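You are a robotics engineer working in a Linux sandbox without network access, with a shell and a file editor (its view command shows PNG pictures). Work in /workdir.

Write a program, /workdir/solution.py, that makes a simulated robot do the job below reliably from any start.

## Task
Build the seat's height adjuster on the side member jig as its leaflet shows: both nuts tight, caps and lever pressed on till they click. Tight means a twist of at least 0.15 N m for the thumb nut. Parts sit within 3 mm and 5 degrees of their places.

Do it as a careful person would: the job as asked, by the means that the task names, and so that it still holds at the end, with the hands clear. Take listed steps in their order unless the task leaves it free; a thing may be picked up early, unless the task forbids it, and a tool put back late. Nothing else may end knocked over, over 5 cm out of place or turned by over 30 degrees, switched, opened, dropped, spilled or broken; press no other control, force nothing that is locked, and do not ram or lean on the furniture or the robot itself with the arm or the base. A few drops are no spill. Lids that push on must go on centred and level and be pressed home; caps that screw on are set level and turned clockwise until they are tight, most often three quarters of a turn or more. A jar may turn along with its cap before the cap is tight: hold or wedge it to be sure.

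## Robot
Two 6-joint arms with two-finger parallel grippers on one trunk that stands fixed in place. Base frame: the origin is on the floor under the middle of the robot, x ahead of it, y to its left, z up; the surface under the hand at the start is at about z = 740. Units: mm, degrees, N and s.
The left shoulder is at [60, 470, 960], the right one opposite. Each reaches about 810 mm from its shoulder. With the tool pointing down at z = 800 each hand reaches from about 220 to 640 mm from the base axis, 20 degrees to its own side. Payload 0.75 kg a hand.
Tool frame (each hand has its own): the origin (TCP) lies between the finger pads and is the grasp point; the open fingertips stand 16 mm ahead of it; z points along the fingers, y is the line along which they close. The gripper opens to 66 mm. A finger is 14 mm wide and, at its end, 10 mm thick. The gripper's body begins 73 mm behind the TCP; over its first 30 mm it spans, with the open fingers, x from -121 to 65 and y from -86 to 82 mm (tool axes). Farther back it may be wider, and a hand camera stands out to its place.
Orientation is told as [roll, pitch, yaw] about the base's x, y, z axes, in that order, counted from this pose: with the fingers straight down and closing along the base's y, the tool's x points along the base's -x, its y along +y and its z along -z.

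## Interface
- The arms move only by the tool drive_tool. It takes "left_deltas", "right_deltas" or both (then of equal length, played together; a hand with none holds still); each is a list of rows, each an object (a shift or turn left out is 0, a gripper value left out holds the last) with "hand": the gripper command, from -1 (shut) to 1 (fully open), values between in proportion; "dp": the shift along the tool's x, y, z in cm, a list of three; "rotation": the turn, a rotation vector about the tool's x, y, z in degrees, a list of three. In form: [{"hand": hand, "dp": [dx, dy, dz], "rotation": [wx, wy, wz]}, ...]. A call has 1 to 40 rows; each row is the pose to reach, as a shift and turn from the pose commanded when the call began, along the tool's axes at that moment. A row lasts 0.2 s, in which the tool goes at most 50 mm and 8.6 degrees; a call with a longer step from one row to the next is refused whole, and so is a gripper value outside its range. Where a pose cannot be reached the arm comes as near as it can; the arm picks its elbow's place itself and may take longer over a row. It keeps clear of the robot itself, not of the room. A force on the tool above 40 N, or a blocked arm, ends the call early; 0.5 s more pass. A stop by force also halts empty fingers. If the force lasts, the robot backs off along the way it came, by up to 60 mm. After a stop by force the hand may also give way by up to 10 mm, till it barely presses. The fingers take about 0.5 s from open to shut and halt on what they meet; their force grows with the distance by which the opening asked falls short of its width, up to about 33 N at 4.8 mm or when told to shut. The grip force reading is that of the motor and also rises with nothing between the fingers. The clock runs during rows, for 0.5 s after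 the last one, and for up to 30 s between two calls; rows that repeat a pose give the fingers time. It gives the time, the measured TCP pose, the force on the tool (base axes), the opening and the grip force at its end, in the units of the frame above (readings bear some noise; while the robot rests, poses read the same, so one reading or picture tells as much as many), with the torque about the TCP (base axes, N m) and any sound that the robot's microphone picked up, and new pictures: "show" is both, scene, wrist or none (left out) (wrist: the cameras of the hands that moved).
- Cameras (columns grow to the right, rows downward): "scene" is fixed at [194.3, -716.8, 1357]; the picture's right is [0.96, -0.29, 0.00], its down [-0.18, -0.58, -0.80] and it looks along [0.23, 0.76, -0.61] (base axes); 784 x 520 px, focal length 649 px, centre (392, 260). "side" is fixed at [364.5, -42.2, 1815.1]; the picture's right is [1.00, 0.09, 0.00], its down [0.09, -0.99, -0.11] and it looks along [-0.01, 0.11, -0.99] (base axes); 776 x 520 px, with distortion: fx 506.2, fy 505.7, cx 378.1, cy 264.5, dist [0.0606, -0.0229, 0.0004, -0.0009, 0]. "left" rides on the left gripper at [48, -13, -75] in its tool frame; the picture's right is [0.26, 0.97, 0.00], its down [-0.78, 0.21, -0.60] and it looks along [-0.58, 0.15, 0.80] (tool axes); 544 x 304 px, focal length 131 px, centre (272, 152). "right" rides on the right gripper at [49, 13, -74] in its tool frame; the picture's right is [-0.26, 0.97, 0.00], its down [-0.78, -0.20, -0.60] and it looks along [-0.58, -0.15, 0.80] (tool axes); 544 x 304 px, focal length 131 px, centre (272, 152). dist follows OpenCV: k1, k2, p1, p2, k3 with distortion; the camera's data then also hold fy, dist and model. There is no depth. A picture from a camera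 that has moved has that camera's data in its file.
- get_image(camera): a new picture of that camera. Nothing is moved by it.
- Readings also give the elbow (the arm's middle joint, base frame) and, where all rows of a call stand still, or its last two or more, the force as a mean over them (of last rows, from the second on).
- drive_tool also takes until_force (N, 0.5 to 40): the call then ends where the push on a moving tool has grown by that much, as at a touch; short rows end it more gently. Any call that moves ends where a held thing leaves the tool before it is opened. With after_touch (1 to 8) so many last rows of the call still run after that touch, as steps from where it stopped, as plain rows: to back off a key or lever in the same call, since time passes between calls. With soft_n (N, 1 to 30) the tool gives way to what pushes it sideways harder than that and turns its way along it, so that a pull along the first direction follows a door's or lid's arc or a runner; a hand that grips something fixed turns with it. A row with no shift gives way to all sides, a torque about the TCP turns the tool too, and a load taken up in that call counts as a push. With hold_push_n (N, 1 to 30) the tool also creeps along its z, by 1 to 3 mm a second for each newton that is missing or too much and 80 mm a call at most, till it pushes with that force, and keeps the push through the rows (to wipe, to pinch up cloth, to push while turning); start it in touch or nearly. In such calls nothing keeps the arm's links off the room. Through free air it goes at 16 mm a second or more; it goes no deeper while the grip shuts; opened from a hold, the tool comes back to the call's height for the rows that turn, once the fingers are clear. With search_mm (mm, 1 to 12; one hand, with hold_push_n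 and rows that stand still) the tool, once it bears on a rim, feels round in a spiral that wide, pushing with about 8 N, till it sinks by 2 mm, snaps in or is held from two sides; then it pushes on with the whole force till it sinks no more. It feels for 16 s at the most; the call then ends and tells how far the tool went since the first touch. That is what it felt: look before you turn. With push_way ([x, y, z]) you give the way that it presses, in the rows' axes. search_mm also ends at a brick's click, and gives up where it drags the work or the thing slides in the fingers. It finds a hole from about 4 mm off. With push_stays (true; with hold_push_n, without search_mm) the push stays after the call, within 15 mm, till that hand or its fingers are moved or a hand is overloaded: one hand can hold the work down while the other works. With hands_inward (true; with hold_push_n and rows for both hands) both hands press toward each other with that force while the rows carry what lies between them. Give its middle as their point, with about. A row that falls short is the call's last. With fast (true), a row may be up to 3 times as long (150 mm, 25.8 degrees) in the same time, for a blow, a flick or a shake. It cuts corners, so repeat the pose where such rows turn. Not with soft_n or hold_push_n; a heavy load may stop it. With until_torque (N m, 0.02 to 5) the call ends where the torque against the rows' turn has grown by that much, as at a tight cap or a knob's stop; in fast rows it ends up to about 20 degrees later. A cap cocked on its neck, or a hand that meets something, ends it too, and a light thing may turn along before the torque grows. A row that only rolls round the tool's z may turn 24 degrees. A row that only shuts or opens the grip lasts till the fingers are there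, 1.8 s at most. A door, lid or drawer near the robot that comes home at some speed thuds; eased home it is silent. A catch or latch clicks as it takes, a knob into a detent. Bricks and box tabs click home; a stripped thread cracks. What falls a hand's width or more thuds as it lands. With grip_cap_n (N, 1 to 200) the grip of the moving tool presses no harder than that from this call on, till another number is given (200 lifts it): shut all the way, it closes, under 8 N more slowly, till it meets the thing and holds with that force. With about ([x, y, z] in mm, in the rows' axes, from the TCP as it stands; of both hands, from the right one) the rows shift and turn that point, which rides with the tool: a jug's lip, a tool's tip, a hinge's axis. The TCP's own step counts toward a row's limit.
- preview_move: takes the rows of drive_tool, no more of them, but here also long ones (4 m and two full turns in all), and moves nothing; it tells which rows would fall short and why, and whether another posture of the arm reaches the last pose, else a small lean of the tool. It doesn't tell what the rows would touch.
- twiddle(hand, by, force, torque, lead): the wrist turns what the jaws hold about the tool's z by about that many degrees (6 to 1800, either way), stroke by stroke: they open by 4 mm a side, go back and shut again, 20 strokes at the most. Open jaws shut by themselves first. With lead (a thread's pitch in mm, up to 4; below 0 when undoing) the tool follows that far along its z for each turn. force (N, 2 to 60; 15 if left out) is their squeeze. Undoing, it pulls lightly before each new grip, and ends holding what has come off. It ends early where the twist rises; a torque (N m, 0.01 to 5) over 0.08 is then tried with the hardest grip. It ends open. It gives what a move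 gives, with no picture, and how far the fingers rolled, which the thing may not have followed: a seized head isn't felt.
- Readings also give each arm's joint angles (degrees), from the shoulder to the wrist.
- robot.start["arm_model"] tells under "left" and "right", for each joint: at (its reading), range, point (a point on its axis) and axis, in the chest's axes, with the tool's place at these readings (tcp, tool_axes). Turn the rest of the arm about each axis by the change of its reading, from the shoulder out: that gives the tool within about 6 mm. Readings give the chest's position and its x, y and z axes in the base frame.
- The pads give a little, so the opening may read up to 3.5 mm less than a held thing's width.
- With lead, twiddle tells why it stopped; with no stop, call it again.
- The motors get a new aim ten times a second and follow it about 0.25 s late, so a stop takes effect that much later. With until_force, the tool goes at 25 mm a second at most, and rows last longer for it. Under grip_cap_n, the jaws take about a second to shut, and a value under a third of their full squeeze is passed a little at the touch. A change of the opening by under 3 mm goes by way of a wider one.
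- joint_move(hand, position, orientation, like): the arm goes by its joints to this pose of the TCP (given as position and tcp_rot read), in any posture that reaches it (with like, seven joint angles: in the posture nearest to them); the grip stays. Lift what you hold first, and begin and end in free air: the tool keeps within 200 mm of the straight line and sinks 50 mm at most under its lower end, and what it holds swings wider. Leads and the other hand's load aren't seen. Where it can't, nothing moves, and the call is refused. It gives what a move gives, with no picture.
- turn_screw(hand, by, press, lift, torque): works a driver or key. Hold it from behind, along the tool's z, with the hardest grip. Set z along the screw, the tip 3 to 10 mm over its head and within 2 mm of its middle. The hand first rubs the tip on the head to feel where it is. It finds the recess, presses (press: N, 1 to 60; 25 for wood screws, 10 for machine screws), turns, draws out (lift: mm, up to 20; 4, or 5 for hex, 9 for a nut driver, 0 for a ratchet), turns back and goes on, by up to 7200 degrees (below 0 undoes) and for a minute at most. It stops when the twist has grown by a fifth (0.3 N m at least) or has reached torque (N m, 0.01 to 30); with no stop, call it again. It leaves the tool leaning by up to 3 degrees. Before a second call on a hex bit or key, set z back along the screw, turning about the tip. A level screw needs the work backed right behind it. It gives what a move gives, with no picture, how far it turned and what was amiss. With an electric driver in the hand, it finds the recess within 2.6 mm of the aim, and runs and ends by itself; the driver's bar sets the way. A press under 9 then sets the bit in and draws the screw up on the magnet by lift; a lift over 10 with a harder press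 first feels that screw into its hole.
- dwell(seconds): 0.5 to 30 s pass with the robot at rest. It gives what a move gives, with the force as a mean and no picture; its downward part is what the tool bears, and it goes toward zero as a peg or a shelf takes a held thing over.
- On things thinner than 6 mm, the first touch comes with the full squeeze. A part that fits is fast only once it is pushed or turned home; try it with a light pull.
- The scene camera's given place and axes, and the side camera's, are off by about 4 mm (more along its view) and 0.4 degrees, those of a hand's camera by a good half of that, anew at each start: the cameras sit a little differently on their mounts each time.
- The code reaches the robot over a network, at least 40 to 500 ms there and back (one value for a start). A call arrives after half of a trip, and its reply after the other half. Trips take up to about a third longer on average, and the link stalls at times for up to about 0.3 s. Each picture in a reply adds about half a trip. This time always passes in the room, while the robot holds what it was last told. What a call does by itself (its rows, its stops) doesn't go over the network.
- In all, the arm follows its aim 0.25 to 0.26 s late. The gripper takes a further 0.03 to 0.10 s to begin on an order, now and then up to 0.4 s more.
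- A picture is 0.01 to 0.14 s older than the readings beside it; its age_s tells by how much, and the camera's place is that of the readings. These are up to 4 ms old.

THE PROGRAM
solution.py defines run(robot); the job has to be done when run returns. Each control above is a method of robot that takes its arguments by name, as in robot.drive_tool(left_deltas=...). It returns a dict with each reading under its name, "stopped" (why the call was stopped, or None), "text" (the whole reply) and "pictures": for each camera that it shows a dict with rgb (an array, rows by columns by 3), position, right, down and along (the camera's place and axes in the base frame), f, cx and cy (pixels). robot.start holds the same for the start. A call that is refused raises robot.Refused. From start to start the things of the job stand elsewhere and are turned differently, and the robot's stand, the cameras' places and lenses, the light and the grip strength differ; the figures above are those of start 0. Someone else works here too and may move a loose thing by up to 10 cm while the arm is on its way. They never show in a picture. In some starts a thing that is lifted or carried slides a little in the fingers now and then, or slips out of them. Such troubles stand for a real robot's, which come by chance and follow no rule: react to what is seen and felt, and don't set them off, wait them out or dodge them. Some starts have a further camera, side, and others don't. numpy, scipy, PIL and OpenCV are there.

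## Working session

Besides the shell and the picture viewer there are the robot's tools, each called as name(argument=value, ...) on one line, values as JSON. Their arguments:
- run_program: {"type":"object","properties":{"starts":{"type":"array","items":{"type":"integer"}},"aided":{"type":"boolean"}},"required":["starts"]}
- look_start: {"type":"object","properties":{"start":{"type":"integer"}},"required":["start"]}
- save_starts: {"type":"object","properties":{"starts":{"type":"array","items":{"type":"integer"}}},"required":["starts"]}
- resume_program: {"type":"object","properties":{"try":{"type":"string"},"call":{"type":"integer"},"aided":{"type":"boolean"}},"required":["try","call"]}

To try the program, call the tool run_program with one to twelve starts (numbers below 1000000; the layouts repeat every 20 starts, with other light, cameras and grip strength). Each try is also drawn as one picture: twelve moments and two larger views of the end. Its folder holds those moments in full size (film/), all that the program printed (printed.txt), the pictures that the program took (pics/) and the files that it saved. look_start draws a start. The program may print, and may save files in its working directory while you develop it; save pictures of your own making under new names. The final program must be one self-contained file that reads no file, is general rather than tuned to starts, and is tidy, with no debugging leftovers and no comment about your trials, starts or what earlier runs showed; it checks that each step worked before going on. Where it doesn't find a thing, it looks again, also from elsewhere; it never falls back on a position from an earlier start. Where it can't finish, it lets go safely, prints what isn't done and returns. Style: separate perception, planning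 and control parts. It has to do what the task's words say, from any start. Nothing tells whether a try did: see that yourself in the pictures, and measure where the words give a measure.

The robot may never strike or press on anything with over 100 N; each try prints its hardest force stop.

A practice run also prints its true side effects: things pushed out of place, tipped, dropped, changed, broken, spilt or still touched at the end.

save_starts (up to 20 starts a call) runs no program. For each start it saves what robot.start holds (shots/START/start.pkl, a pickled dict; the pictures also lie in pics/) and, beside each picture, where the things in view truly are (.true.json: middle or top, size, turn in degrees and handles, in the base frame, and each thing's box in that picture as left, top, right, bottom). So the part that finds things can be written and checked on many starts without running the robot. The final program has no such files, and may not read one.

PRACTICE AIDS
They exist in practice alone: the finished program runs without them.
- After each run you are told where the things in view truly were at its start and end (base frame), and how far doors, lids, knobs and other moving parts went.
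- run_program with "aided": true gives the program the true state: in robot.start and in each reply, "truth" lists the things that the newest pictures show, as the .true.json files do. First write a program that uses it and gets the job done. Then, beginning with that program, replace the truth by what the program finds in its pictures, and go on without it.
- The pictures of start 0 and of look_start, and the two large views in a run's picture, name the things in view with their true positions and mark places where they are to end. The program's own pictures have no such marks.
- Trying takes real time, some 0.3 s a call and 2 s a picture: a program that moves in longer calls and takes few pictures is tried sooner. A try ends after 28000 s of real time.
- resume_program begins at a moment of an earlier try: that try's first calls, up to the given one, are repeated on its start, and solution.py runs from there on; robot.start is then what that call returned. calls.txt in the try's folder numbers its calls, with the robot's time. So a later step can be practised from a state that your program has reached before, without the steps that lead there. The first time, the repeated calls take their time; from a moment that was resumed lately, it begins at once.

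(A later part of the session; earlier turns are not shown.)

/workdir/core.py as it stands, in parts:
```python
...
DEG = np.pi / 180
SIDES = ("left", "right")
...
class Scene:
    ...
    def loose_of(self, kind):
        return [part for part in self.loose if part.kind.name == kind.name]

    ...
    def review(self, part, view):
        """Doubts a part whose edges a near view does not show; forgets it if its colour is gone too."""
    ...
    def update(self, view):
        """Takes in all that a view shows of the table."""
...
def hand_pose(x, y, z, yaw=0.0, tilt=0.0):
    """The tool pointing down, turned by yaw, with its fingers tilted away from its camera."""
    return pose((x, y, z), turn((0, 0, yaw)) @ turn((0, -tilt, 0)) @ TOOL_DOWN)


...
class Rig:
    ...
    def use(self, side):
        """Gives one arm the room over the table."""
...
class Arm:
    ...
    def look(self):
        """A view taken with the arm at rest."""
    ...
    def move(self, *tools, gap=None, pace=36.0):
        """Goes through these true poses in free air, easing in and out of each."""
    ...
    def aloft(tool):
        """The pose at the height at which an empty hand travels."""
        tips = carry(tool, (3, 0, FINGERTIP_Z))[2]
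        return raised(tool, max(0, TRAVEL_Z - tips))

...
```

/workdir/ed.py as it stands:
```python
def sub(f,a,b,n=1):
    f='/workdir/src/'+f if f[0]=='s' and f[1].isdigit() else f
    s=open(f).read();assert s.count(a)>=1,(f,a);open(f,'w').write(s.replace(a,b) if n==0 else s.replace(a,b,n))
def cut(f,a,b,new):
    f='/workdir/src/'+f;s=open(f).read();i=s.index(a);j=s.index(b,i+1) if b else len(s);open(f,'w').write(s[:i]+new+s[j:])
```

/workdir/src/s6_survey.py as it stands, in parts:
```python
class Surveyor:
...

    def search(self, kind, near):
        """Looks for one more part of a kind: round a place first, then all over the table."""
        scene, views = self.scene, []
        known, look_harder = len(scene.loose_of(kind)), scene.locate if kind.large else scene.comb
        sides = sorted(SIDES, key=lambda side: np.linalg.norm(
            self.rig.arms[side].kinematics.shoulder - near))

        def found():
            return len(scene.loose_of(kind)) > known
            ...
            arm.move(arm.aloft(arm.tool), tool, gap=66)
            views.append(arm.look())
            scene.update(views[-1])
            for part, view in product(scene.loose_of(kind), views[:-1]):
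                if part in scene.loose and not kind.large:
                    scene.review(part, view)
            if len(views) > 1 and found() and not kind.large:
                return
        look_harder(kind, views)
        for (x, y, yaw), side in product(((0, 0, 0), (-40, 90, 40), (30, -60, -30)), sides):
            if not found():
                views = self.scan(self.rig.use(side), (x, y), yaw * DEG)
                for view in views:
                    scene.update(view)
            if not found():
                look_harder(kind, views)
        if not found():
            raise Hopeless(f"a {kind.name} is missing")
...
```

```bash
cd /workdir && cat src/s7_hand.py src/s8_job.py
```

```text
@dataclass
class Load:
    """A part in a hand; `held` is its pose in the tool's frame."""
    arm: Arm
    part: Part
    leg: Leg
    held: np.ndarray
    pushed: bool = False    # against something, so that it may have slid up between the fingers

    @property
    def pose(self):
        return self.arm.tool @ self.held

    def height_over(self, goal):
        return self.pose[2, 3] - goal[2, 3]

    def tool_for(self, goal, height=0.0):
        return raised(goal, height) @ inverse(self.held)


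class Handler:
    """Picks parts up and sets them down, watching them with the hand's camera."""
    SLIDES = [pose(PINCH + (x, 0, z), turn((0, angle * DEG, 0))) @ pose(-PINCH)
              for x in (0, -4, 4) for z in (0, -4, 4, 8) for angle in (0, -7, 7, -14, 14, -22, 22)]

    def __init__(self, rig, scene):
        self.rig, self.scene, self.load = rig, scene, None

    def find(self, part, view):
        """Takes in a view from above; gives the part as it is known then."""
        self.scene.update(view)
        near = [each for each in self.scene.loose_of(part.kind)
                if np.linalg.norm((each.pose - part.pose)[:3, 3]) < 8]
        if not near:
            raise Trouble(f"the {part.kind.name} is not where it was")
        return self.recognise(near[0], view, part.kind, part.pose, FROM_ABOVE)

    def recognise(self, part, view, kind, before, postures):
        """Refits a part, and makes sure that it lies the way for which its grasp was planned."""
        if (part := self.scene.refit(part, view, postures)) is None:
            raise Trouble(f"the {kind.name} is not where it was")
        turned = wrapped(yaw_of(part.pose) - yaw_of(before))
        if kind.period:
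            part.turn_by(level_pose(0, 0, 0, -kind.period * round(turned / kind.period)))
        ahead, _, upright = (part.pose * before)[:3, :3].sum(0)
        if part.kind is not kind or (kind.period and (ahead < 0.95 or upright < 0.994)):
            raise Trouble(f"the {kind.name} does not lie as it seemed to")
        return part

    def confirm(self, part, view):
        if not self.scene.track(part, view):
            self.scene.loose.remove(part)
            raise Trouble(f"the {part.kind.name} is not where it was")

    @staticmethod
    def opening_for(part, leg, terrain):
        """The widest opening for which there is room round a part."""
        for play, rise in ((Planner.PICK_PLAY, 1.5), (Planner.PLACE_PLAY, 3)):
            opening = min(66, leg.width + play)
            if np.isfinite(terrain.crowding(raised(part.pose @ leg.picking, rise), opening - 2)):
                return opening
        raise Trouble(f"something has come in the way of the {part.kind.name}")

    def pick(self, part, leg):
        """Grips a part."""
        arm, hand = self.rig.use(leg.side), leg.picking
        tool = part.pose @ hand
        overhead = pose(-30 * unit(tool[:3, 0] * (1, 1, 0))) @ tool
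        arm.move(arm.aloft(arm.tool), arm.aloft(overhead), gap=66)
        part = self.find(part, arm.look())
        terrain = Terrain(self.scene, part)
        opening = self.opening_for(part, leg, terrain)
        askew = part.kind is NUT and part.agreement < 0.8 and terrain.props_up(part)
        hover = raised(part.pose @ hand, part.kind.shape.top - carry(hand, PINCH)[2] + 8)
        arm.move(arm.aloft(hover), raised(hover, 12), hover, gap=opening)
        if part.kind in FROM_ASLANT:
            part = self.recognise(part, arm.look(), part.kind, part.pose, FROM_ASLANT)
        else:
            self.confirm(part, arm.look())
        tool = part.pose @ hand
        arm.approach(raised(tool, 4.5 * (part.kind is BUSH)), [PINCH], 1.5, 1.1)
        if part.kind is BUSH:       # half shut, the fingertips find their depth on its flange
            note('bush at', (carry(arm.tool, PINCH) - carry(tool, PINCH)))
            arm.open(leg.width + 4.5)
            note('half shut', (carry(arm.tool, PINCH) - carry(tool, PINCH)), arm.gap)
            arm.lower(max(0.5, (arm.tool - tool)[2, 3] + 1.2))
            note('flange', (carry(arm.tool, PINCH) - carry(part.pose @ hand, PINCH)), arm.gap, arm.force)
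        arm.grip(arm.FIRM if part.kind.period else arm.GENTLE)
        if arm.gap > leg.width + 1:
            arm.grip()
        if abs(arm.gap + 1.2 - leg.width) > 3.5:
            raise Trouble(f"the fingers missed the {part.kind.name}")
        closing = arm.tool[:3, 1]
        miss = (carry(arm.tool, PINCH) - carry(part.pose @ hand, PINCH)) @ closing
        part.pose = pose(miss * closing * (1, 1, 0)) @ part.pose
        leg.origin = part.pose
        part.turn_by(hand @ inverse(leg.placing))
        part.loosen((0.6, 0.6, 0.2), 1.5)
        self.confirm(part, arm.look())
        self.scene.vacate(part)
        self.load = Load(arm, part, leg, inverse(arm.tool) @ part.pose)
        if askew:
            raise Trouble(f"the {part.kind.name} seems to lie askew")
        return self.load

    def watch(self, load):
        """Sees how a part lies in the hand, where it may have slid; gives the view."""
        view, part, before = load.arm.look(), load.part, load.part.agreement
        part.pose = load.pose
        part.loosen(0.3, 1.5)
        if not self.scene.track(part, view) or part.agreement < before - 0.15:
            highest = np.inf if load.pushed else load.pose[2, 3] + 1.5
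            guesses = [load.arm.tool @ slide @ load.held for slide in self.SLIDES]
            best = self.scene.best_fit(part.kind, [at for at in guesses if at[2, 3] < highest],
                                       view, 1.5, 3)
            note('SLID?', before, part.agreement, best.agreement, twist_between(load.pose, best.pose) / (1, 1, 1, DEG, DEG, DEG))
            if best.agreement > max(part.agreement + 0.12, 0.5) and best.pose[2, 3] < highest:
                part.pose, part.doubt, part.agreement = best.pose, best.doubt, best.agreement
            elif part.agreement < 0.35:
                raise Trouble(f"the {part.kind.name} is not seen in the hand")
        load.held = inverse(load.arm.tool) @ part.pose
        return view

    def carry_over(self, load, hover):
        """Takes the load to a pose of the tool, no higher than is needed."""
        arm, kind = load.arm, load.part.kind
        underside = carry(load.held, kind.shape.points * (1, 1, 0) - (0, 0, kind.sag))
        points = np.vstack([underside, *hand_points(arm.gap)])
        way = arm.way_to(raised(hover, 8))
        corners = Terrain(self.scene).route(way, points, arm.kinematics.hand)
        note('route', *[np.round(carry(each, PINCH) - (0, 0, TABLE_Z)) for each in corners])
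        arm.move(corners[0], *corners, hover, pace=10 if kind.sag else 26)

    def let_go(self, load):
        load.arm.open(min(66, load.leg.width + Planner.PLACE_PLAY))
        self.load = None

    @staticmethod
    def withdraw(arm, part):
        arm.move(raised(arm.tool, part.kind.shape.top + 12), pace=15)

    def leave(self, load):
        """Lets go of the load at its resting place, and notes that it lies there."""
        leg = load.leg
        place, kind = load.pose @ inverse(leg.tip), leg.becomes or load.part.kind
        self.let_go(load)
        part = Part(kind, level_pose(*place[:2, 3], leg.rest[2, 3], yaw_of(place) * (kind.period > 0)))
        part.loosen((2, 2, 0.6), (0.1, 0.1, 3))
        self.scene.loose.append(part)
        self.withdraw(load.arm, part)

    def slide(self, load):
        """Draws the load along its support, taking no more than the weight off it."""
        load.arm.move(load.tool_for(load.leg.rest, 1), pace=6)
        note('slid', twist_between(load.leg.rest, load.pose) / (1, 1, 1, DEG, DEG, DEG), load.arm.force)
        self.leave(load)

    def put_down(self, load):
        """Sets the load on its resting place, or lets it go just above if the fingers reach lower."""
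        arm, leg = load.arm, load.leg
        goal = leg.rest @ leg.spin @ leg.tip
        tips = carry(load.tool_for(goal), hand_points(arm.gap)[0])[:, 2].min()
        goal = raised(goal, max(0, leg.rest[2, 3] + 1 - tips))
        self.carry_over(load, load.tool_for(goal, 12))
        with suppress(Trouble):
            self.watch(load)
        arm.move(load.tool_for(goal, 3), pace=8)
        arm.lower(load.height_over(goal) + 1)
        self.leave(load)

    def free_hand(self, seat):
        """Empties and lifts the hand after trouble: a part stays on its seat, or is put down."""
        arm, load, self.load = self.rig.active, self.load, None
        if (load and arm.holding and not load.leg.sliding
                and not seat.takes(load.pose, self.rig.calibration.jig, play=9)):
            Planner(self.scene, load.part).nearest_rest(load.leg, arm.tool)
            self.put_down(load)
            return
        if arm.opening < arm.gap + 5:
            arm.open(min(66, arm.gap + 9))
        arm.move(raised(arm.tool, 25), arm.aloft(raised(arm.tool, 25)), pace=15)


class Fitter:
    """Mounts a part on one seat, and checks that it sits right and holds."""
    LEAD, STROKE, TIGHT, STEEPEST = 1.25, 150 * DEG, 0.21, 17 * DEG
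    FEELERS = ((0, 0), (0, 0), (1.1, 0), (-1.1, 0), (0, 1.1), (0, -1.1), (0, 0), (2, 0), (-2, 0))

    def __init__(self, handler, seat):
        self.handler, self.rig, self.scene, self.seat = handler, handler.rig, handler.scene, seat
        self.rig.clicked, self.tight, self.turn_left = False, False, None
        self.stroke, self.visited = self.STROKE, False
        self.place = self.rig.calibration.jig @ seat.pose

    @property
    def fast(self):
        return self.rig.clicked if self.seat.pressed else self.tight or self.seat.kind is not NUT

    def holds(self, at):
        return self.seat.takes(at, self.rig.calibration.jig)

    # ---- with the part in the hand

    def line_up(self, load, height, tolerance, aside=(0, 0)):
        """Brings the load's holes just over their pins, or a little aside; gives its goal as seen."""
        self.place = self.scene.jig_as_seen(self.handler.watch(load), load.part) @ self.seat.pose
        spin, period = yaw_of(inverse(self.place) @ load.pose), self.seat.kind.period
        goal = self.place @ level_pose(0, 0, 0, period * round(spin / period) if period else spin)
        note('miss', twist_between(goal, load.pose) / (1, 1, 1, DEG, DEG, DEG), 'held', load.held[:3, 3])
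        tool = load.tool_for(goal, height + 2.5)
        load.arm.approach(pose(tool[:3, :2] @ aside * (1, 1, 0)) @ tool,
                          carry(load.held, self.seat.kind.holes), tolerance, 1.8)
        note('entry', (load.pose - goal)[:3, 3])
        return goal

    def sink(self, load, goal, height, enough):
        """Lowers the load toward a height over its goal; tells whether it got low enough."""
        for _ in range(2):
            if load.height_over(goal) > enough and not self.rig.clicked:
                load.arm.lower(load.height_over(goal) - height)
                load.pushed = True
        return self.rig.clicked or load.height_over(goal) <= enough

    def thread(self, load):
        """Lowers a part over its pins until it rests; feels round for them if it lands on top."""
        arm, seat, jammed = load.arm, self.seat, False
        entered = max(seat.entry - 2.5, (seat.entry + seat.rest) / 2)
        if not self.holds(load.pose):
            self.handler.carry_over(load, load.tool_for(self.place @ load.leg.spin, seat.clear + 9))
            if seat.clear > seat.entry:
                self.line_up(load, seat.clear, 1.5)
        if not seat.kind.period:
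            arm.grip()
        for aside in self.FEELERS:
            goal = self.line_up(load, seat.entry, 0.65, aside)
            on = self.sink(load, goal, max(seat.entry - 6, seat.rest - 1.5), entered)
            note('in', (load.pose - goal)[:3, 3], arm.force)
            if on and self.holds(load.pose):
                self.sink(load, goal, seat.rest - 1.5, seat.rest + 1.2)
                note('down', (load.pose - goal)[:3, 3], arm.force, self.rig.clicked)
                down = load.height_over(goal) < seat.rest + 4
                if self.rig.clicked or not seat.pressed or jammed or down and self.holds(load.pose):
                    return
                jammed = True
            arm.move(raised(arm.tool, seat.entry + 6 - load.height_over(goal)), pace=7)
        arm.move(raised(arm.tool, seat.clear - seat.entry + 5), pace=7)
        raise Trouble(f"the {seat.name} would not go on")

    def press(self, arm, *forces):
        """Presses down harder and harder, until there is a click."""
        for force in forces:
            if not self.rig.clicked:
                arm.push(force)
                note('push', force, carry(arm.tool, PINCH) - self.place[:3, 3], arm.force, self.rig.clicked)

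    def screw(self, load):
        """Runs a nut down its stud, stroke by stroke, until the fingers slip on it.

        A tilted hand pries at the nut except near the roll with which it came, so the last
        strokes are short ones about that roll, and all are shorter after an interruption.
        """
        arm, tool, firm = load.arm, load.arm.tool, 0
        level, slant = arm.joints[5], np.linalg.norm(tool[:2, 2])
        tool = pose(self.place[:3, 3] - carry(tool, (0, 0, FINGERTIP_Z - 5)) + (0, 0, 5)) @ tool
        note('span', np.linalg.norm(arm.kinematics.wrist(tool)), 'level', level / DEG, 'slant', slant / DEG, 'left', self.turn_left / DEG)
        stroke, self.stroke = self.stroke, max(40 * DEG, 0.6 * self.stroke)
        if self.turn_left > 2 * stroke and level < self.STROKE:
            arm.roll_to(min(level + stroke, self.STROKE))
            self.turn_left -= arm.joints[5] - level
        for _ in range(40):
            half = np.clip(self.turn_left / 2, 30 * DEG, stroke)
            middle = np.clip(level, half - self.STROKE, self.STROKE - half)
            dip = slant * (20 if half > 35 * DEG else 14)   # of the lower finger as it goes round
            rise = self.LEAD * max(0, self.turn_left) / (2 * np.pi)
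            stance = raised(tool, max(2 + dip + 5 * slant, 4 + rise + 6 * slant))
            arm.hold(stance)
            self.handler.let_go(load)
            if (arm.tool - tool)[2, 3] < dip + 1.5:
                note('  low', (arm.tool - tool)[2, 3], dip)
                arm.lower((arm.tool - stance)[2, 3])
                arm.hold(stance)
            arm.roll_to(middle - half)
            note('  return', half / DEG, carry(arm.tool, PINCH) - self.place[:3, 3], arm.force)
            arm.grip()
            twists, near_end = [], self.turn_left < 90 * DEG
            self.turn_left -= 2 * half
            for share in (-0.25, 0.15, 0.55, 0.9) if near_end else (1,):
                arm.roll_to(middle + share * half)
                twists.append(arm.twist)
                if abs(arm.gap + 1.5 - load.leg.width) > 4:
                    raise Trouble("the fingers slid off the nut")
            note('  twists', np.array(twists), arm.force)
            firm += near_end and np.mean(twists) > 0.6 * self.TIGHT
            if firm > 3 or firm > 1 and max(twists) > self.TIGHT:
                self.tight = True
                return
        raise Trouble("the nut did not get tight")

    def start_nut(self, load):
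        """Screws a nut on; a steeply tilted hand only starts it, and leaves it for a new grasp."""
        arm, per_mm = load.arm, 2 * np.pi / self.LEAD
        if self.holds(load.pose):
            if self.turn_left is None:
                self.turn_left = per_mm * max(0, load.height_over(self.place) - 1.5)
            arm.grip()
            arm.push(8)
            return self.screw(load)
        self.thread(load)
        self.turn_left = per_mm * (self.seat.rest - 0.3)
        if np.linalg.norm(arm.tool[:2, 2]) < self.STEEPEST:
            return self.screw(load)
        arm.roll_to(arm.joints[5] + 40 * DEG)
        self.turn_left -= 40 * DEG
        return None

    def fit(self, load):
        """Mounts a part that is in the hand, and draws the hand away."""
        self.visited = True
        if self.seat.kind is NUT:
            self.start_nut(load)
        else:
            self.thread(load)
        if self.seat.pressed:
            self.press(load.arm, 10, 15)
        self.handler.let_go(load)
        self.handler.withdraw(load.arm, load.part)

    # ---- with the hand empty

    def look_at_seat(self, ahead):
        """Looks down at the seat from the arm's own side, with it so far ahead of the camera."""
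        arm, (x, y, z) = self.rig.active, self.place[:3, 3]
        way = unit((self.place[:3, 3] - arm.kinematics.shoulder) * (1, 1, 0))
        tool = hand_pose(x, y, z + 45, np.arctan2(way[1], way[0]))
        arm.move(arm.aloft(arm.tool), arm.aloft(pose((48 - ahead) * way) @ tool), gap=66)
        return arm.look()

    def part_in(self, view, thorough):
        """The part as this view shows it on the seat, or None; and whether it sits right."""
        seat, kind = self.seat, self.seat.kind
        place = self.scene.jig_as_seen(view) @ seat.pose if thorough else self.place
        guesses = [place]
        if thorough:
            guesses += [raised(place, height) for height in np.arange(3, seat.clear + 1, 3)]
        if thorough and seat.kind.stored:
            guesses += [raised(place, abs(lift) / 2) @ pose(axes=turn((0, lift / 100, 0)))
                        for lift in (-14, -7, 7, 14)]
        part = self.scene.best_fit(kind, guesses, view, (1, 1, 2), 2, favour=0.06)
        misses = carry(part.pose, kind.holes) - carry(place, kind.holes)
        turned = np.linalg.norm(twist_between(place, part.pose)[3:])
        note('SEATED', seat.name, thorough, part.agreement, *misses, turned / DEG, self.rig.reply['t'])
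        if (part.agreement < (0.6 if thorough else 0.45) or part.coloured(view) < 0.3
                or not self.holds(part.pose)):
            return None, False
        return part, np.linalg.norm(misses, axis=1).max() < 3.2 and turned < 5 * DEG

    def inspect(self, trusted):
        """Gives the part on the seat, or None, and whether it sits right.

        The view from where the hand is will do if the fitting went well, though not for a
        link, either end of which may have caught on its collar.
        """
        if trusted and (self.fast or self.seat.pressed) and not self.seat.kind.stored:
            part, right = self.part_in(self.rig.active.look(), thorough=False)
            if right:
                return part, True
        findings = [self.part_in(self.look_at_seat(ahead), thorough=True) for ahead in (70, 20)]
        findings = [(part, right) for part, right in findings if part]
        return min(findings, key=lambda finding: finding[1], default=(None, False))

    def press_home(self, part):
        """Presses on a part with the fingertips, right over its pin."""
        leg = Planner(self.scene, part, part.kind.pushes).in_place()
        if np.isinf(leg.cost):
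            return
        arm, tool = self.rig.use(leg.side), part.pose @ leg.picking
        arm.move(arm.aloft(arm.tool), arm.aloft(raised(tool, 16)), raised(tool, 12), gap=leg.width)
        arm.approach(raised(tool, 5), [PINCH], 1.2, 1.5)
        arm.lower(5)
        self.press(arm, 12, 18, 24, 27)
        self.handler.withdraw(arm, part)

    def settle(self, trusted):
        """Tells whether the seat is filled for good; a part that is only on it counts as loose."""
        part, right = self.inspect(trusted)
        if part and self.seat.pressed and not self.fast:
            self.press_home(part)
            part, right = self.inspect(trusted=False)
        if right and self.fast:
            part.pose = self.rig.calibration.jig @ self.seat.pose
            self.scene.mounted.append(part)
            return True
        if part:
            self.scene.loose.append(part)
        return False


# ======================================================================================
# The job
# ======================================================================================

@dataclass
class Seat:
    """Where a part belongs in the jig's frame, and from how far above it is put there."""
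    kind: Kind
    name: str
    pose: np.ndarray
    clear: float            # its foot is above the pins here
    entry: float = None     # the close fit begins here
    rest: float = 0.0       # it lies here before it is pressed or screwed home
    pressed: bool = False

    def __post_init__(self):
        self.entry = self.entry or self.clear

    def takes(self, at, jig, play=3.5):
        """Whether a part with this pose is on the seat's pins."""
        misses = carry(at, self.kind.holes) - carry(jig @ self.pose, self.kind.holes)[:, None]
        return ((np.linalg.norm(misses[..., :2], axis=2) < play)
                & (misses[..., 2] < self.clear)).any(0).all()


def link_seat(kind, name, first, second):
    (x, y), (dx, dy) = np.add(first, second) / 2, np.subtract(second, first)
    return Seat(kind, name, level_pose(x, y, MEMBER_TOP + 2.3, np.arctan2(dy, dx)), 17.7, 7.7)


PINS = {"rear pivot": REAR_PIN, "front pivot": FRONT_PIN,
        "rear rail pin": REAR_RAIL_PIN, "front rail pin": FRONT_RAIL_PIN}
SHAFT = (30, -18)
BUSH_SEATS = [Seat(BUSH, f"bush on the {name}", level_pose(*PINS[name], MEMBER_TOP), 20)
              for name in ("rear pivot", "front pivot")]
LINK_SEATS = [link_seat(TOOTHED_LINK, "toothed link", REAR_PIN, REAR_RAIL_PIN),
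              link_seat(FRONT_LINK, "front link", FRONT_PIN, FRONT_RAIL_PIN)]
CAP_SEATS = [Seat(CAP, f"cap on the {name}", level_pose(*pin, MEMBER_TOP + 10), 10, pressed=True)
             for name, pin in PINS.items()]
RATCHET_SEAT = Seat(RATCHET, "ratchet unit", level_pose(*SHAFT, MEMBER_TOP), 40)
NUT_SEATS = [Seat(NUT, f"nut on the {name} stud", level_pose(*stud, MEMBER_TOP + 29.7), 10.3, rest=7.4)
             for name, stud in zip(("far", "near"), STUDS)]
LEVER_SEAT = Seat(LEVER, "lever", level_pose(*SHAFT, MEMBER_TOP + 30, np.pi / 2), 10.7, pressed=True)
HUB_SEAT = Seat(HUB_CAP, "hub cap", level_pose(*SHAFT, MEMBER_TOP + 41.5), 3.5, pressed=True)
SEATS = [*BUSH_SEATS, *LINK_SEATS, *CAP_SEATS, RATCHET_SEAT, *NUT_SEATS, LEVER_SEAT, HUB_SEAT]


class Job:
    """Fills the seats in the leaflet's order."""
    TRIES = 24

    def __init__(self, robot):
        self.rig = Rig(robot)
        self.scene = Scene(self.rig.calibration)
        self.surveyor = Surveyor(self.rig, self.scene)
        self.handler = Handler(self.rig, self.scene)
        self.to_do = list(SEATS)
        self.last_seen, self.failures = np.array([400, 0, TABLE_Z]), 0

    def lacks(self, kind):
        return len(self.scene.loose_of(kind)) < sum(seat.kind is kind for seat in self.to_do)

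    def choose(self, seat):
        """The part that is easiest to take to a seat, and the first leg of its way."""
        jig, options = self.rig.calibration.jig, []
        for part in self.scene.loose_of(seat.kind):
            planner = Planner(self.scene, part, failures=self.failures)
            if part.kind.righted:
                options.append((part, planner.righting()))
            elif seat.takes(part.pose, jig):
                options = [(part, planner.in_place())]
                break
            else:
                options.append((part, planner.first_leg(jig @ seat.pose, seat.clear + 5)))
        part, leg = min(options, key=lambda option: option[1].cost)
        self.last_seen = part.middle
        if np.isinf(leg.cost):
            self.scene.loose.remove(part)       # it is looked for afresh
            raise Trouble(f"no grasp takes the {seat.name} to its place")
        note(seat.name, leg.side, 'cost', leg.cost, 'tilt', np.arccos(-leg.picking[2, 2]) / DEG, leg.rest is not None, part.middle, 'w', leg.width, leg.becomes is not None, 'slide' * leg.sliding)
        return part, leg

    def attempt(self, fitter):
        """One pick and place; tells whether the seat is filled after it."""
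        seat = fitter.seat
        for kind in (*KINDS, seat.kind) if self.failures > 2 else (seat.kind,):
            if self.lacks(kind):
                self.surveyor.search(kind, self.last_seen)
        part, leg = self.choose(seat)
        load = self.handler.pick(part, leg)
        if leg.sliding:
            self.handler.slide(load)
        elif leg.rest is not None:
            self.handler.put_down(load)
        else:
            fitter.fit(load)
            return fitter.settle(trusted=True)
        return False

    def recover(self, fitter):
        """Frees the hand after trouble; tells whether the seat is filled all the same."""
        if self.handler.load:
            self.last_seen = carry(self.rig.active.tool, PINCH)
        self.handler.free_hand(fitter.seat)
        return fitter.visited and self.lacks(fitter.seat.kind) and fitter.settle(trusted=False)

    def mount(self, seat):
        fitter = Fitter(self.handler, seat)
        step, self.failures = self.attempt, 0
        for _ in range(self.TRIES):
            try:
                if step(fitter):
                    return
                step = self.attempt
            except Hopeless:
                raise
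            except Trouble as trouble:
                print(f"{seat.name}: {trouble}")
                note('TROUBLE', trouble, self.rig.reply['t'])
                step, self.failures = self.recover, self.failures + 1
        raise Trouble(f"the {seat.name} was given up")

    def work(self):
        self.surveyor.survey()
        while self.to_do:
            self.mount(self.to_do[0])
            self.to_do.pop(0)

    def finish(self):
        """Lets go, takes the hands clear and tells how things stand."""
        if self.to_do:
            with suppress(Trouble):
                self.handler.free_hand(self.to_do[0])
        for arm in self.rig.arms.values():
            if not arm.parked:
                with suppress(Trouble):
                    arm.park()
        if self.to_do:
            print("Not done:", ", ".join(seat.name for seat in self.to_do))
        else:
            print("The height adjuster is built.")


def run(robot):
    job = Job(robot)
    try:
        job.work()
    except (Trouble, ArithmeticError, LookupError, ValueError) as trouble:
        print("The work was broken off:", trouble)
    job.finish()
```

```bash
cd /workdir && cat x9.py dev.py build.py final.py
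```

```text
def run(robot):
    job=make_job(robot)
    try:
        if 'STATE' not in globals(): job.surveyor.survey()
        del job.to_do[:len(job.scene.mounted)]
        while job.to_do:
            checkpoint(job,len(job.scene.mounted));job.mount(job.to_do[0]);job.to_do.pop(0)
    except Trouble as t: note('GAVE UP',t)
    finally:
        save(job.rig)
    job.finish()
# ---- development hooks
import pickle as _pickle, time as _time
ALL=KINDS+(LYING_NUT,UPTURNED_NUT,HEELED_NUT,LYING_CAP,UPTURNED_CAP,UPTURNED_BUSH)
def kind_no(k): return [each.shape for each in ALL].index(k.shape)
LOG=[];_T0=_time.time()
def note(*a):
    with open('notes.txt','a') as f: print(len(LOG),*[np.round(x,2) if isinstance(x,(np.ndarray,float,np.floating)) else x for x in a],file=f)
np.set_printoptions(precision=2,suppress=True,linewidth=200)
_call=Rig.call;NCALL=[0]
def _logged(self,control,**k):
    r=_call(self,control,**k);NCALL[0]+=1
    LOG.append(dict(kind='call',n=NCALL[0],control=control,args=k,reply={a:b for a,b in r.items() if a not in('pictures',)}));return r
Rig.call=_logged
_look=Arm.look
def _looked(self):
    v=_look(self);v.index=len(LOG)
    LOG.append(dict(kind='view',n=NCALL[0],side=self.side,picture=dict(rgb=v.rgb,f=v.focal,cx=v.centre[0]+.5,cy=v.centre[1]+.5),joints=v.joints,gap=v.gap,camera=v.camera,values=self.calibration.values.copy()));return v
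Arm.look=_looked
_pic=Rig.picture
def _counted(self,side): NCALL[0]+=1;return _pic(self,side)
Rig.picture=_counted
def save(rig):
    st=dict(rig.robot.start);st['pictures']={k:{a:b for a,b in p.items() if a!='rgb'} for k,p in st.get('pictures',{}).items()}
    for e in LOG:
        if e['kind']=='view' and e['picture']['rgb'].ndim==3: e['picture']=dict(e['picture'],rgb=cv2.imencode('.png',e['picture']['rgb'])[1].ravel())
    _pickle.dump(dict(log=LOG,start=st,values=rig.calibration.values,sightings=rig.calibration.sightings),open('log.pkl','wb'));note('wall',_time.time()-_T0,'t',rig.reply['t'])
_track=Scene.track
def _tracked(self,part,view,*a):
    p0=part.pose.copy();t=Part(part.kind,p0,1,part.doubt.copy());t.loosen(.3,.1);ag,sh,at,_=t.fit(view,self.things(part),*a);ok=_track(self,part,view,*a);d=twist_between(p0,at)
    LOG[view.index].setdefault('parts',[]).append((kind_no(part.kind),inverse(view.camera)@at))
    note('  track',view.index,part.kind.name,ok,ag,sh,d[:3],d[3:]/DEG,'z',at[2,3]-TABLE_Z,'gap',view.gap);return ok
Scene.track=_tracked
import base64 as _b64,zlib as _zl
def checkpoint(job,tag):
    C=job.rig.calibration;S=job.scene;pp=lambda L:[(kind_no(p.kind),p.pose,p.weight,p.doubt) for p in L]
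    st=dict(call=NCALL[0],start={k:v for k,v in START[0].items() if k!='pictures'},pictures={h:{a:b for a,b in START[0]['pictures'][h].items() if a!='rgb'} for h in SIDES},active=job.rig.active.side,values=C.values,cov=C.covariance,sightings=C.sightings,loose=pp(S.loose),mounted=pp(S.mounted),table=np.packbits(S.table),pad=np.packbits(S.pad),arms={h:(a.command,a.parked) for h,a in job.rig.arms.items()})
    open(f'ck_{tag}.txt','w').write(_b64.b64encode(_zl.compress(_pickle.dumps(st))).decode());note('CHECKPOINT',tag,'call',NCALL[0])
START=[None]
class _Resumed:
    def __init__(s,robot,start): s._r=robot;s.start=start
    def __getattr__(s,k): return getattr(s._r,k)
def make_job(robot):
    if 'STATE' not in globals(): START[0]=robot.start;return Job(robot)
    st=_pickle.loads(_zl.decompress(_b64.b64decode(STATE)));s0=START[0]=st['start']
    s0['pictures']=st['pictures']
    job=Job(_Resumed(robot,s0));job.rig.reply=robot.start if 'left_position' in robot.start else robot.dwell(seconds=.5)
    C=job.rig.calibration;S=job.scene;C.values,C.covariance,C.sightings=st['values'],st['cov'],st['sightings'];NCALL[0]=st['call']
    S.loose,S.mounted=[[Part(ALL[k],*r) for k,*r in st[n]] for n in('loose','mounted')]
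    S.table,S.pad=[np.pad(u:=np.unpackbits(st[n]).reshape(S.table.shape[0],-1)>0,((0,0),(S.table.shape[1]-u.shape[1],0))) for n in('table','pad')]
    job.rig.active=job.rig.arms[st['active']]
    for h,a in job.rig.arms.items(): a.command,a.parked=st['arms'][h]
    return job
def extra(r): return [l for l in r['text'].split('\n') if not l.startswith(('t:','left_','right_','chest','left joints','right joints'))]
import sys,glob
def core(upto='9'): return ''.join(open(f).read() for f in sorted(glob.glob('/workdir/src/s*.py')) if f.split('/')[-1][1]<=upto)
if __name__=='__main__':
    open('/workdir/core.py','w').write(core())
    open('/workdir/solution.py','w').write(core()+''.join('\n\n'+(f'STATE="{open(f).read()}"' if f.endswith('.txt') else open(f).read()) for f in sys.argv[1:]))
import build,re,ast,sys,collections
text=''.join(l for l in build.core().splitlines(True) if not re.match(r'\s*note\(',l))
tree=ast.parse(text);assert 'note(' not in text
open(sys.argv[1] if sys.argv[1:] else '/workdir/solution.py','w').write(text)
for i,l in enumerate(text.split('\n')):
    if len(l)>100: print('LONG',i+1,len(l),l.strip()[:70])
used=collections.Counter(re.findall(r'\w+',text))
for n in ast.walk(tree):
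    if isinstance(n,(ast.FunctionDef,ast.ClassDef)) and used[n.name]<2 and not n.name.startswith('__'): print('UNUSED',n.name)
    if isinstance(n,ast.Name) and isinstance(n.ctx,ast.Store) and used[n.id]<2: print('UNUSED',n.id)
    if isinstance(n,ast.alias) and used[(n.asname or n.name)]<2: print('UNUSED',n.name)
    if isinstance(n,ast.FunctionDef):
        st={x.id for x in ast.walk(n) if isinstance(x,ast.Name) and isinstance(x.ctx,ast.Store)}|{a.arg for a in n.args.args};ld={x.id for x in ast.walk(n) if isinstance(x,ast.Name) and isinstance(x.ctx,ast.Load)}
        if st-ld-{'_','self'}: print('UNREAD',n.name,st-ld-{'_','self'})
print(len(text.split('\n')),'lines')
```

```bash
cd /workdir && cp -r src src_045 && cat > e31.py <<'EOF'
from ed import *
cut('src/s6_survey.py','    def search(self, kind, near):','        look_harder(kind, views)\n        for (x, y, yaw), side','''    def search(self, kind, near, misled):
        """Looks for one more part of a kind: round a place first, then all over the table.

        Single views will do for a small part, unless they have misled before.
        """
        scene, views = self.scene, []
        known, look_harder = len(scene.loose_of(kind)), scene.locate if kind.large else scene.comb
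        sides = sorted(SIDES, key=lambda side: np.linalg.norm(
            self.rig.arms[side].kinematics.shoulder - near))

        def found():
            return len(scene.loose_of(kind)) > known

        for x, y, yaw in ((-60, 0, 0), (-40, 70, -35), (-40, -70, 35), (40, 0, 0), (110, 0, 0)):
            arm = self.rig.use(sides[0])
            tool = hand_pose(np.clip(near[0] + x, 290, 560), near[1] + y, 870, yaw * DEG)
            arm.move(arm.aloft(arm.tool), tool, gap=66)
            views.append(arm.look())
            if kind.large or not misled:
                scene.update(views[-1])
            for part, view in product(scene.loose_of(kind), views[:-1]):
                if part in scene.loose and not kind.large:
                    scene.review(part, view)
            if len(views) > 1 and found() and not kind.large:
                return
''')
sub('src/s8_job.py','self.surveyor.search(kind, self.last_seen)','self.surveyor.search(kind, self.last_seen, misled=self.failures % 3 == 2)') if 0 else None
EOF
cat ed.py; grep -n "surveyor.search" src/*.py x*.py
```

```text
def sub(f,a,b,n=1):
    f='/workdir/src/'+f if f[0]=='s' and f[1].isdigit() else f
    s=open(f).read();assert s.count(a)>=1,(f,a);open(f,'w').write(s.replace(a,b) if n==0 else s.replace(a,b,n))
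def cut(f,a,b,new):
    f='/workdir/src/'+f;s=open(f).read();i=s.index(a);j=s.index(b,i+1) if b else len(s);open(f,'w').write(s[:i]+new+s[j:])
src/s8_job.py:90:                self.surveyor.search(kind, self.last_seen)
x11.py:26:                    before=[p.middle for p in S.loose_of(kind)];job.surveyor.search(kind,tips);note('FOUND',[p.middle for p in S.loose_of(kind)],'origin',had.leg.origin[:3,3])
x12.py:18:            if job.lacks(NUT): job.surveyor.search(NUT,job.last_seen)
x13.py:25:            if job.lacks(NUT): job.surveyor.search(NUT,job.last_seen)
x14.py:27:            if job.lacks(NUT): job.surveyor.search(NUT,job.last_seen)
x15.py:4:        if not S.loose_of(k): job.surveyor.search(k,job.last_seen)
x15.py:23:                if not S.loose_of(k): job.surveyor.search(k,job.last_seen)
```

```bash
cd /workdir && sed -i "s#'src/s6_survey.py'#'s6_survey.py'#; s#^sub('src/s8_job.py'.*#sub('s8_job.py','self.surveyor.search(kind, self.last_seen)','self.surveyor.search(kind, self.last_seen, misled=self.failures > 1)')#" e31.py && python3 e31.py && sed -n 78,112p src/s6_survey.py && python3 build.py dev.py x9.py && python3 -c "import solution"
```

```text
    def search(self, kind, near, misled):
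        """Looks for one more part of a kind: round a place first, then all over the table.

        Single views will do for a small part, unless they have misled before.
        """
        scene, views = self.scene, []
        known, look_harder = len(scene.loose_of(kind)), scene.locate if kind.large else scene.comb
        sides = sorted(SIDES, key=lambda side: np.linalg.norm(
            self.rig.arms[side].kinematics.shoulder - near))

        def found():
            return len(scene.loose_of(kind)) > known

        for x, y, yaw in ((-60, 0, 0), (-40, 70, -35), (-40, -70, 35), (40, 0, 0), (110, 0, 0)):
            arm = self.rig.use(sides[0])
            tool = hand_pose(np.clip(near[0] + x, 290, 560), near[1] + y, 870, yaw * DEG)
            arm.move(arm.aloft(arm.tool), tool, gap=66)
            views.append(arm.look())
            if kind.large or not misled:
                scene.update(views[-1])
            for part, view in product(scene.loose_of(kind), views[:-1]):
                if part in scene.loose and not kind.large:
                    scene.review(part, view)
            if len(views) > 1 and found() and not kind.large:
                return
        look_harder(kind, views)
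        for (x, y, yaw), side in product(((0, 0, 0), (-40, 90, 40), (30, -60, -30)), sides):
            if not found():
                views = self.scan(self.rig.use(side), (x, y), yaw * DEG)
                for view in views:
                    scene.update(view)
            if not found():
                look_harder(kind, views)
        if not found():
            raise Hopeless(f"a {kind.name} is missing")
```

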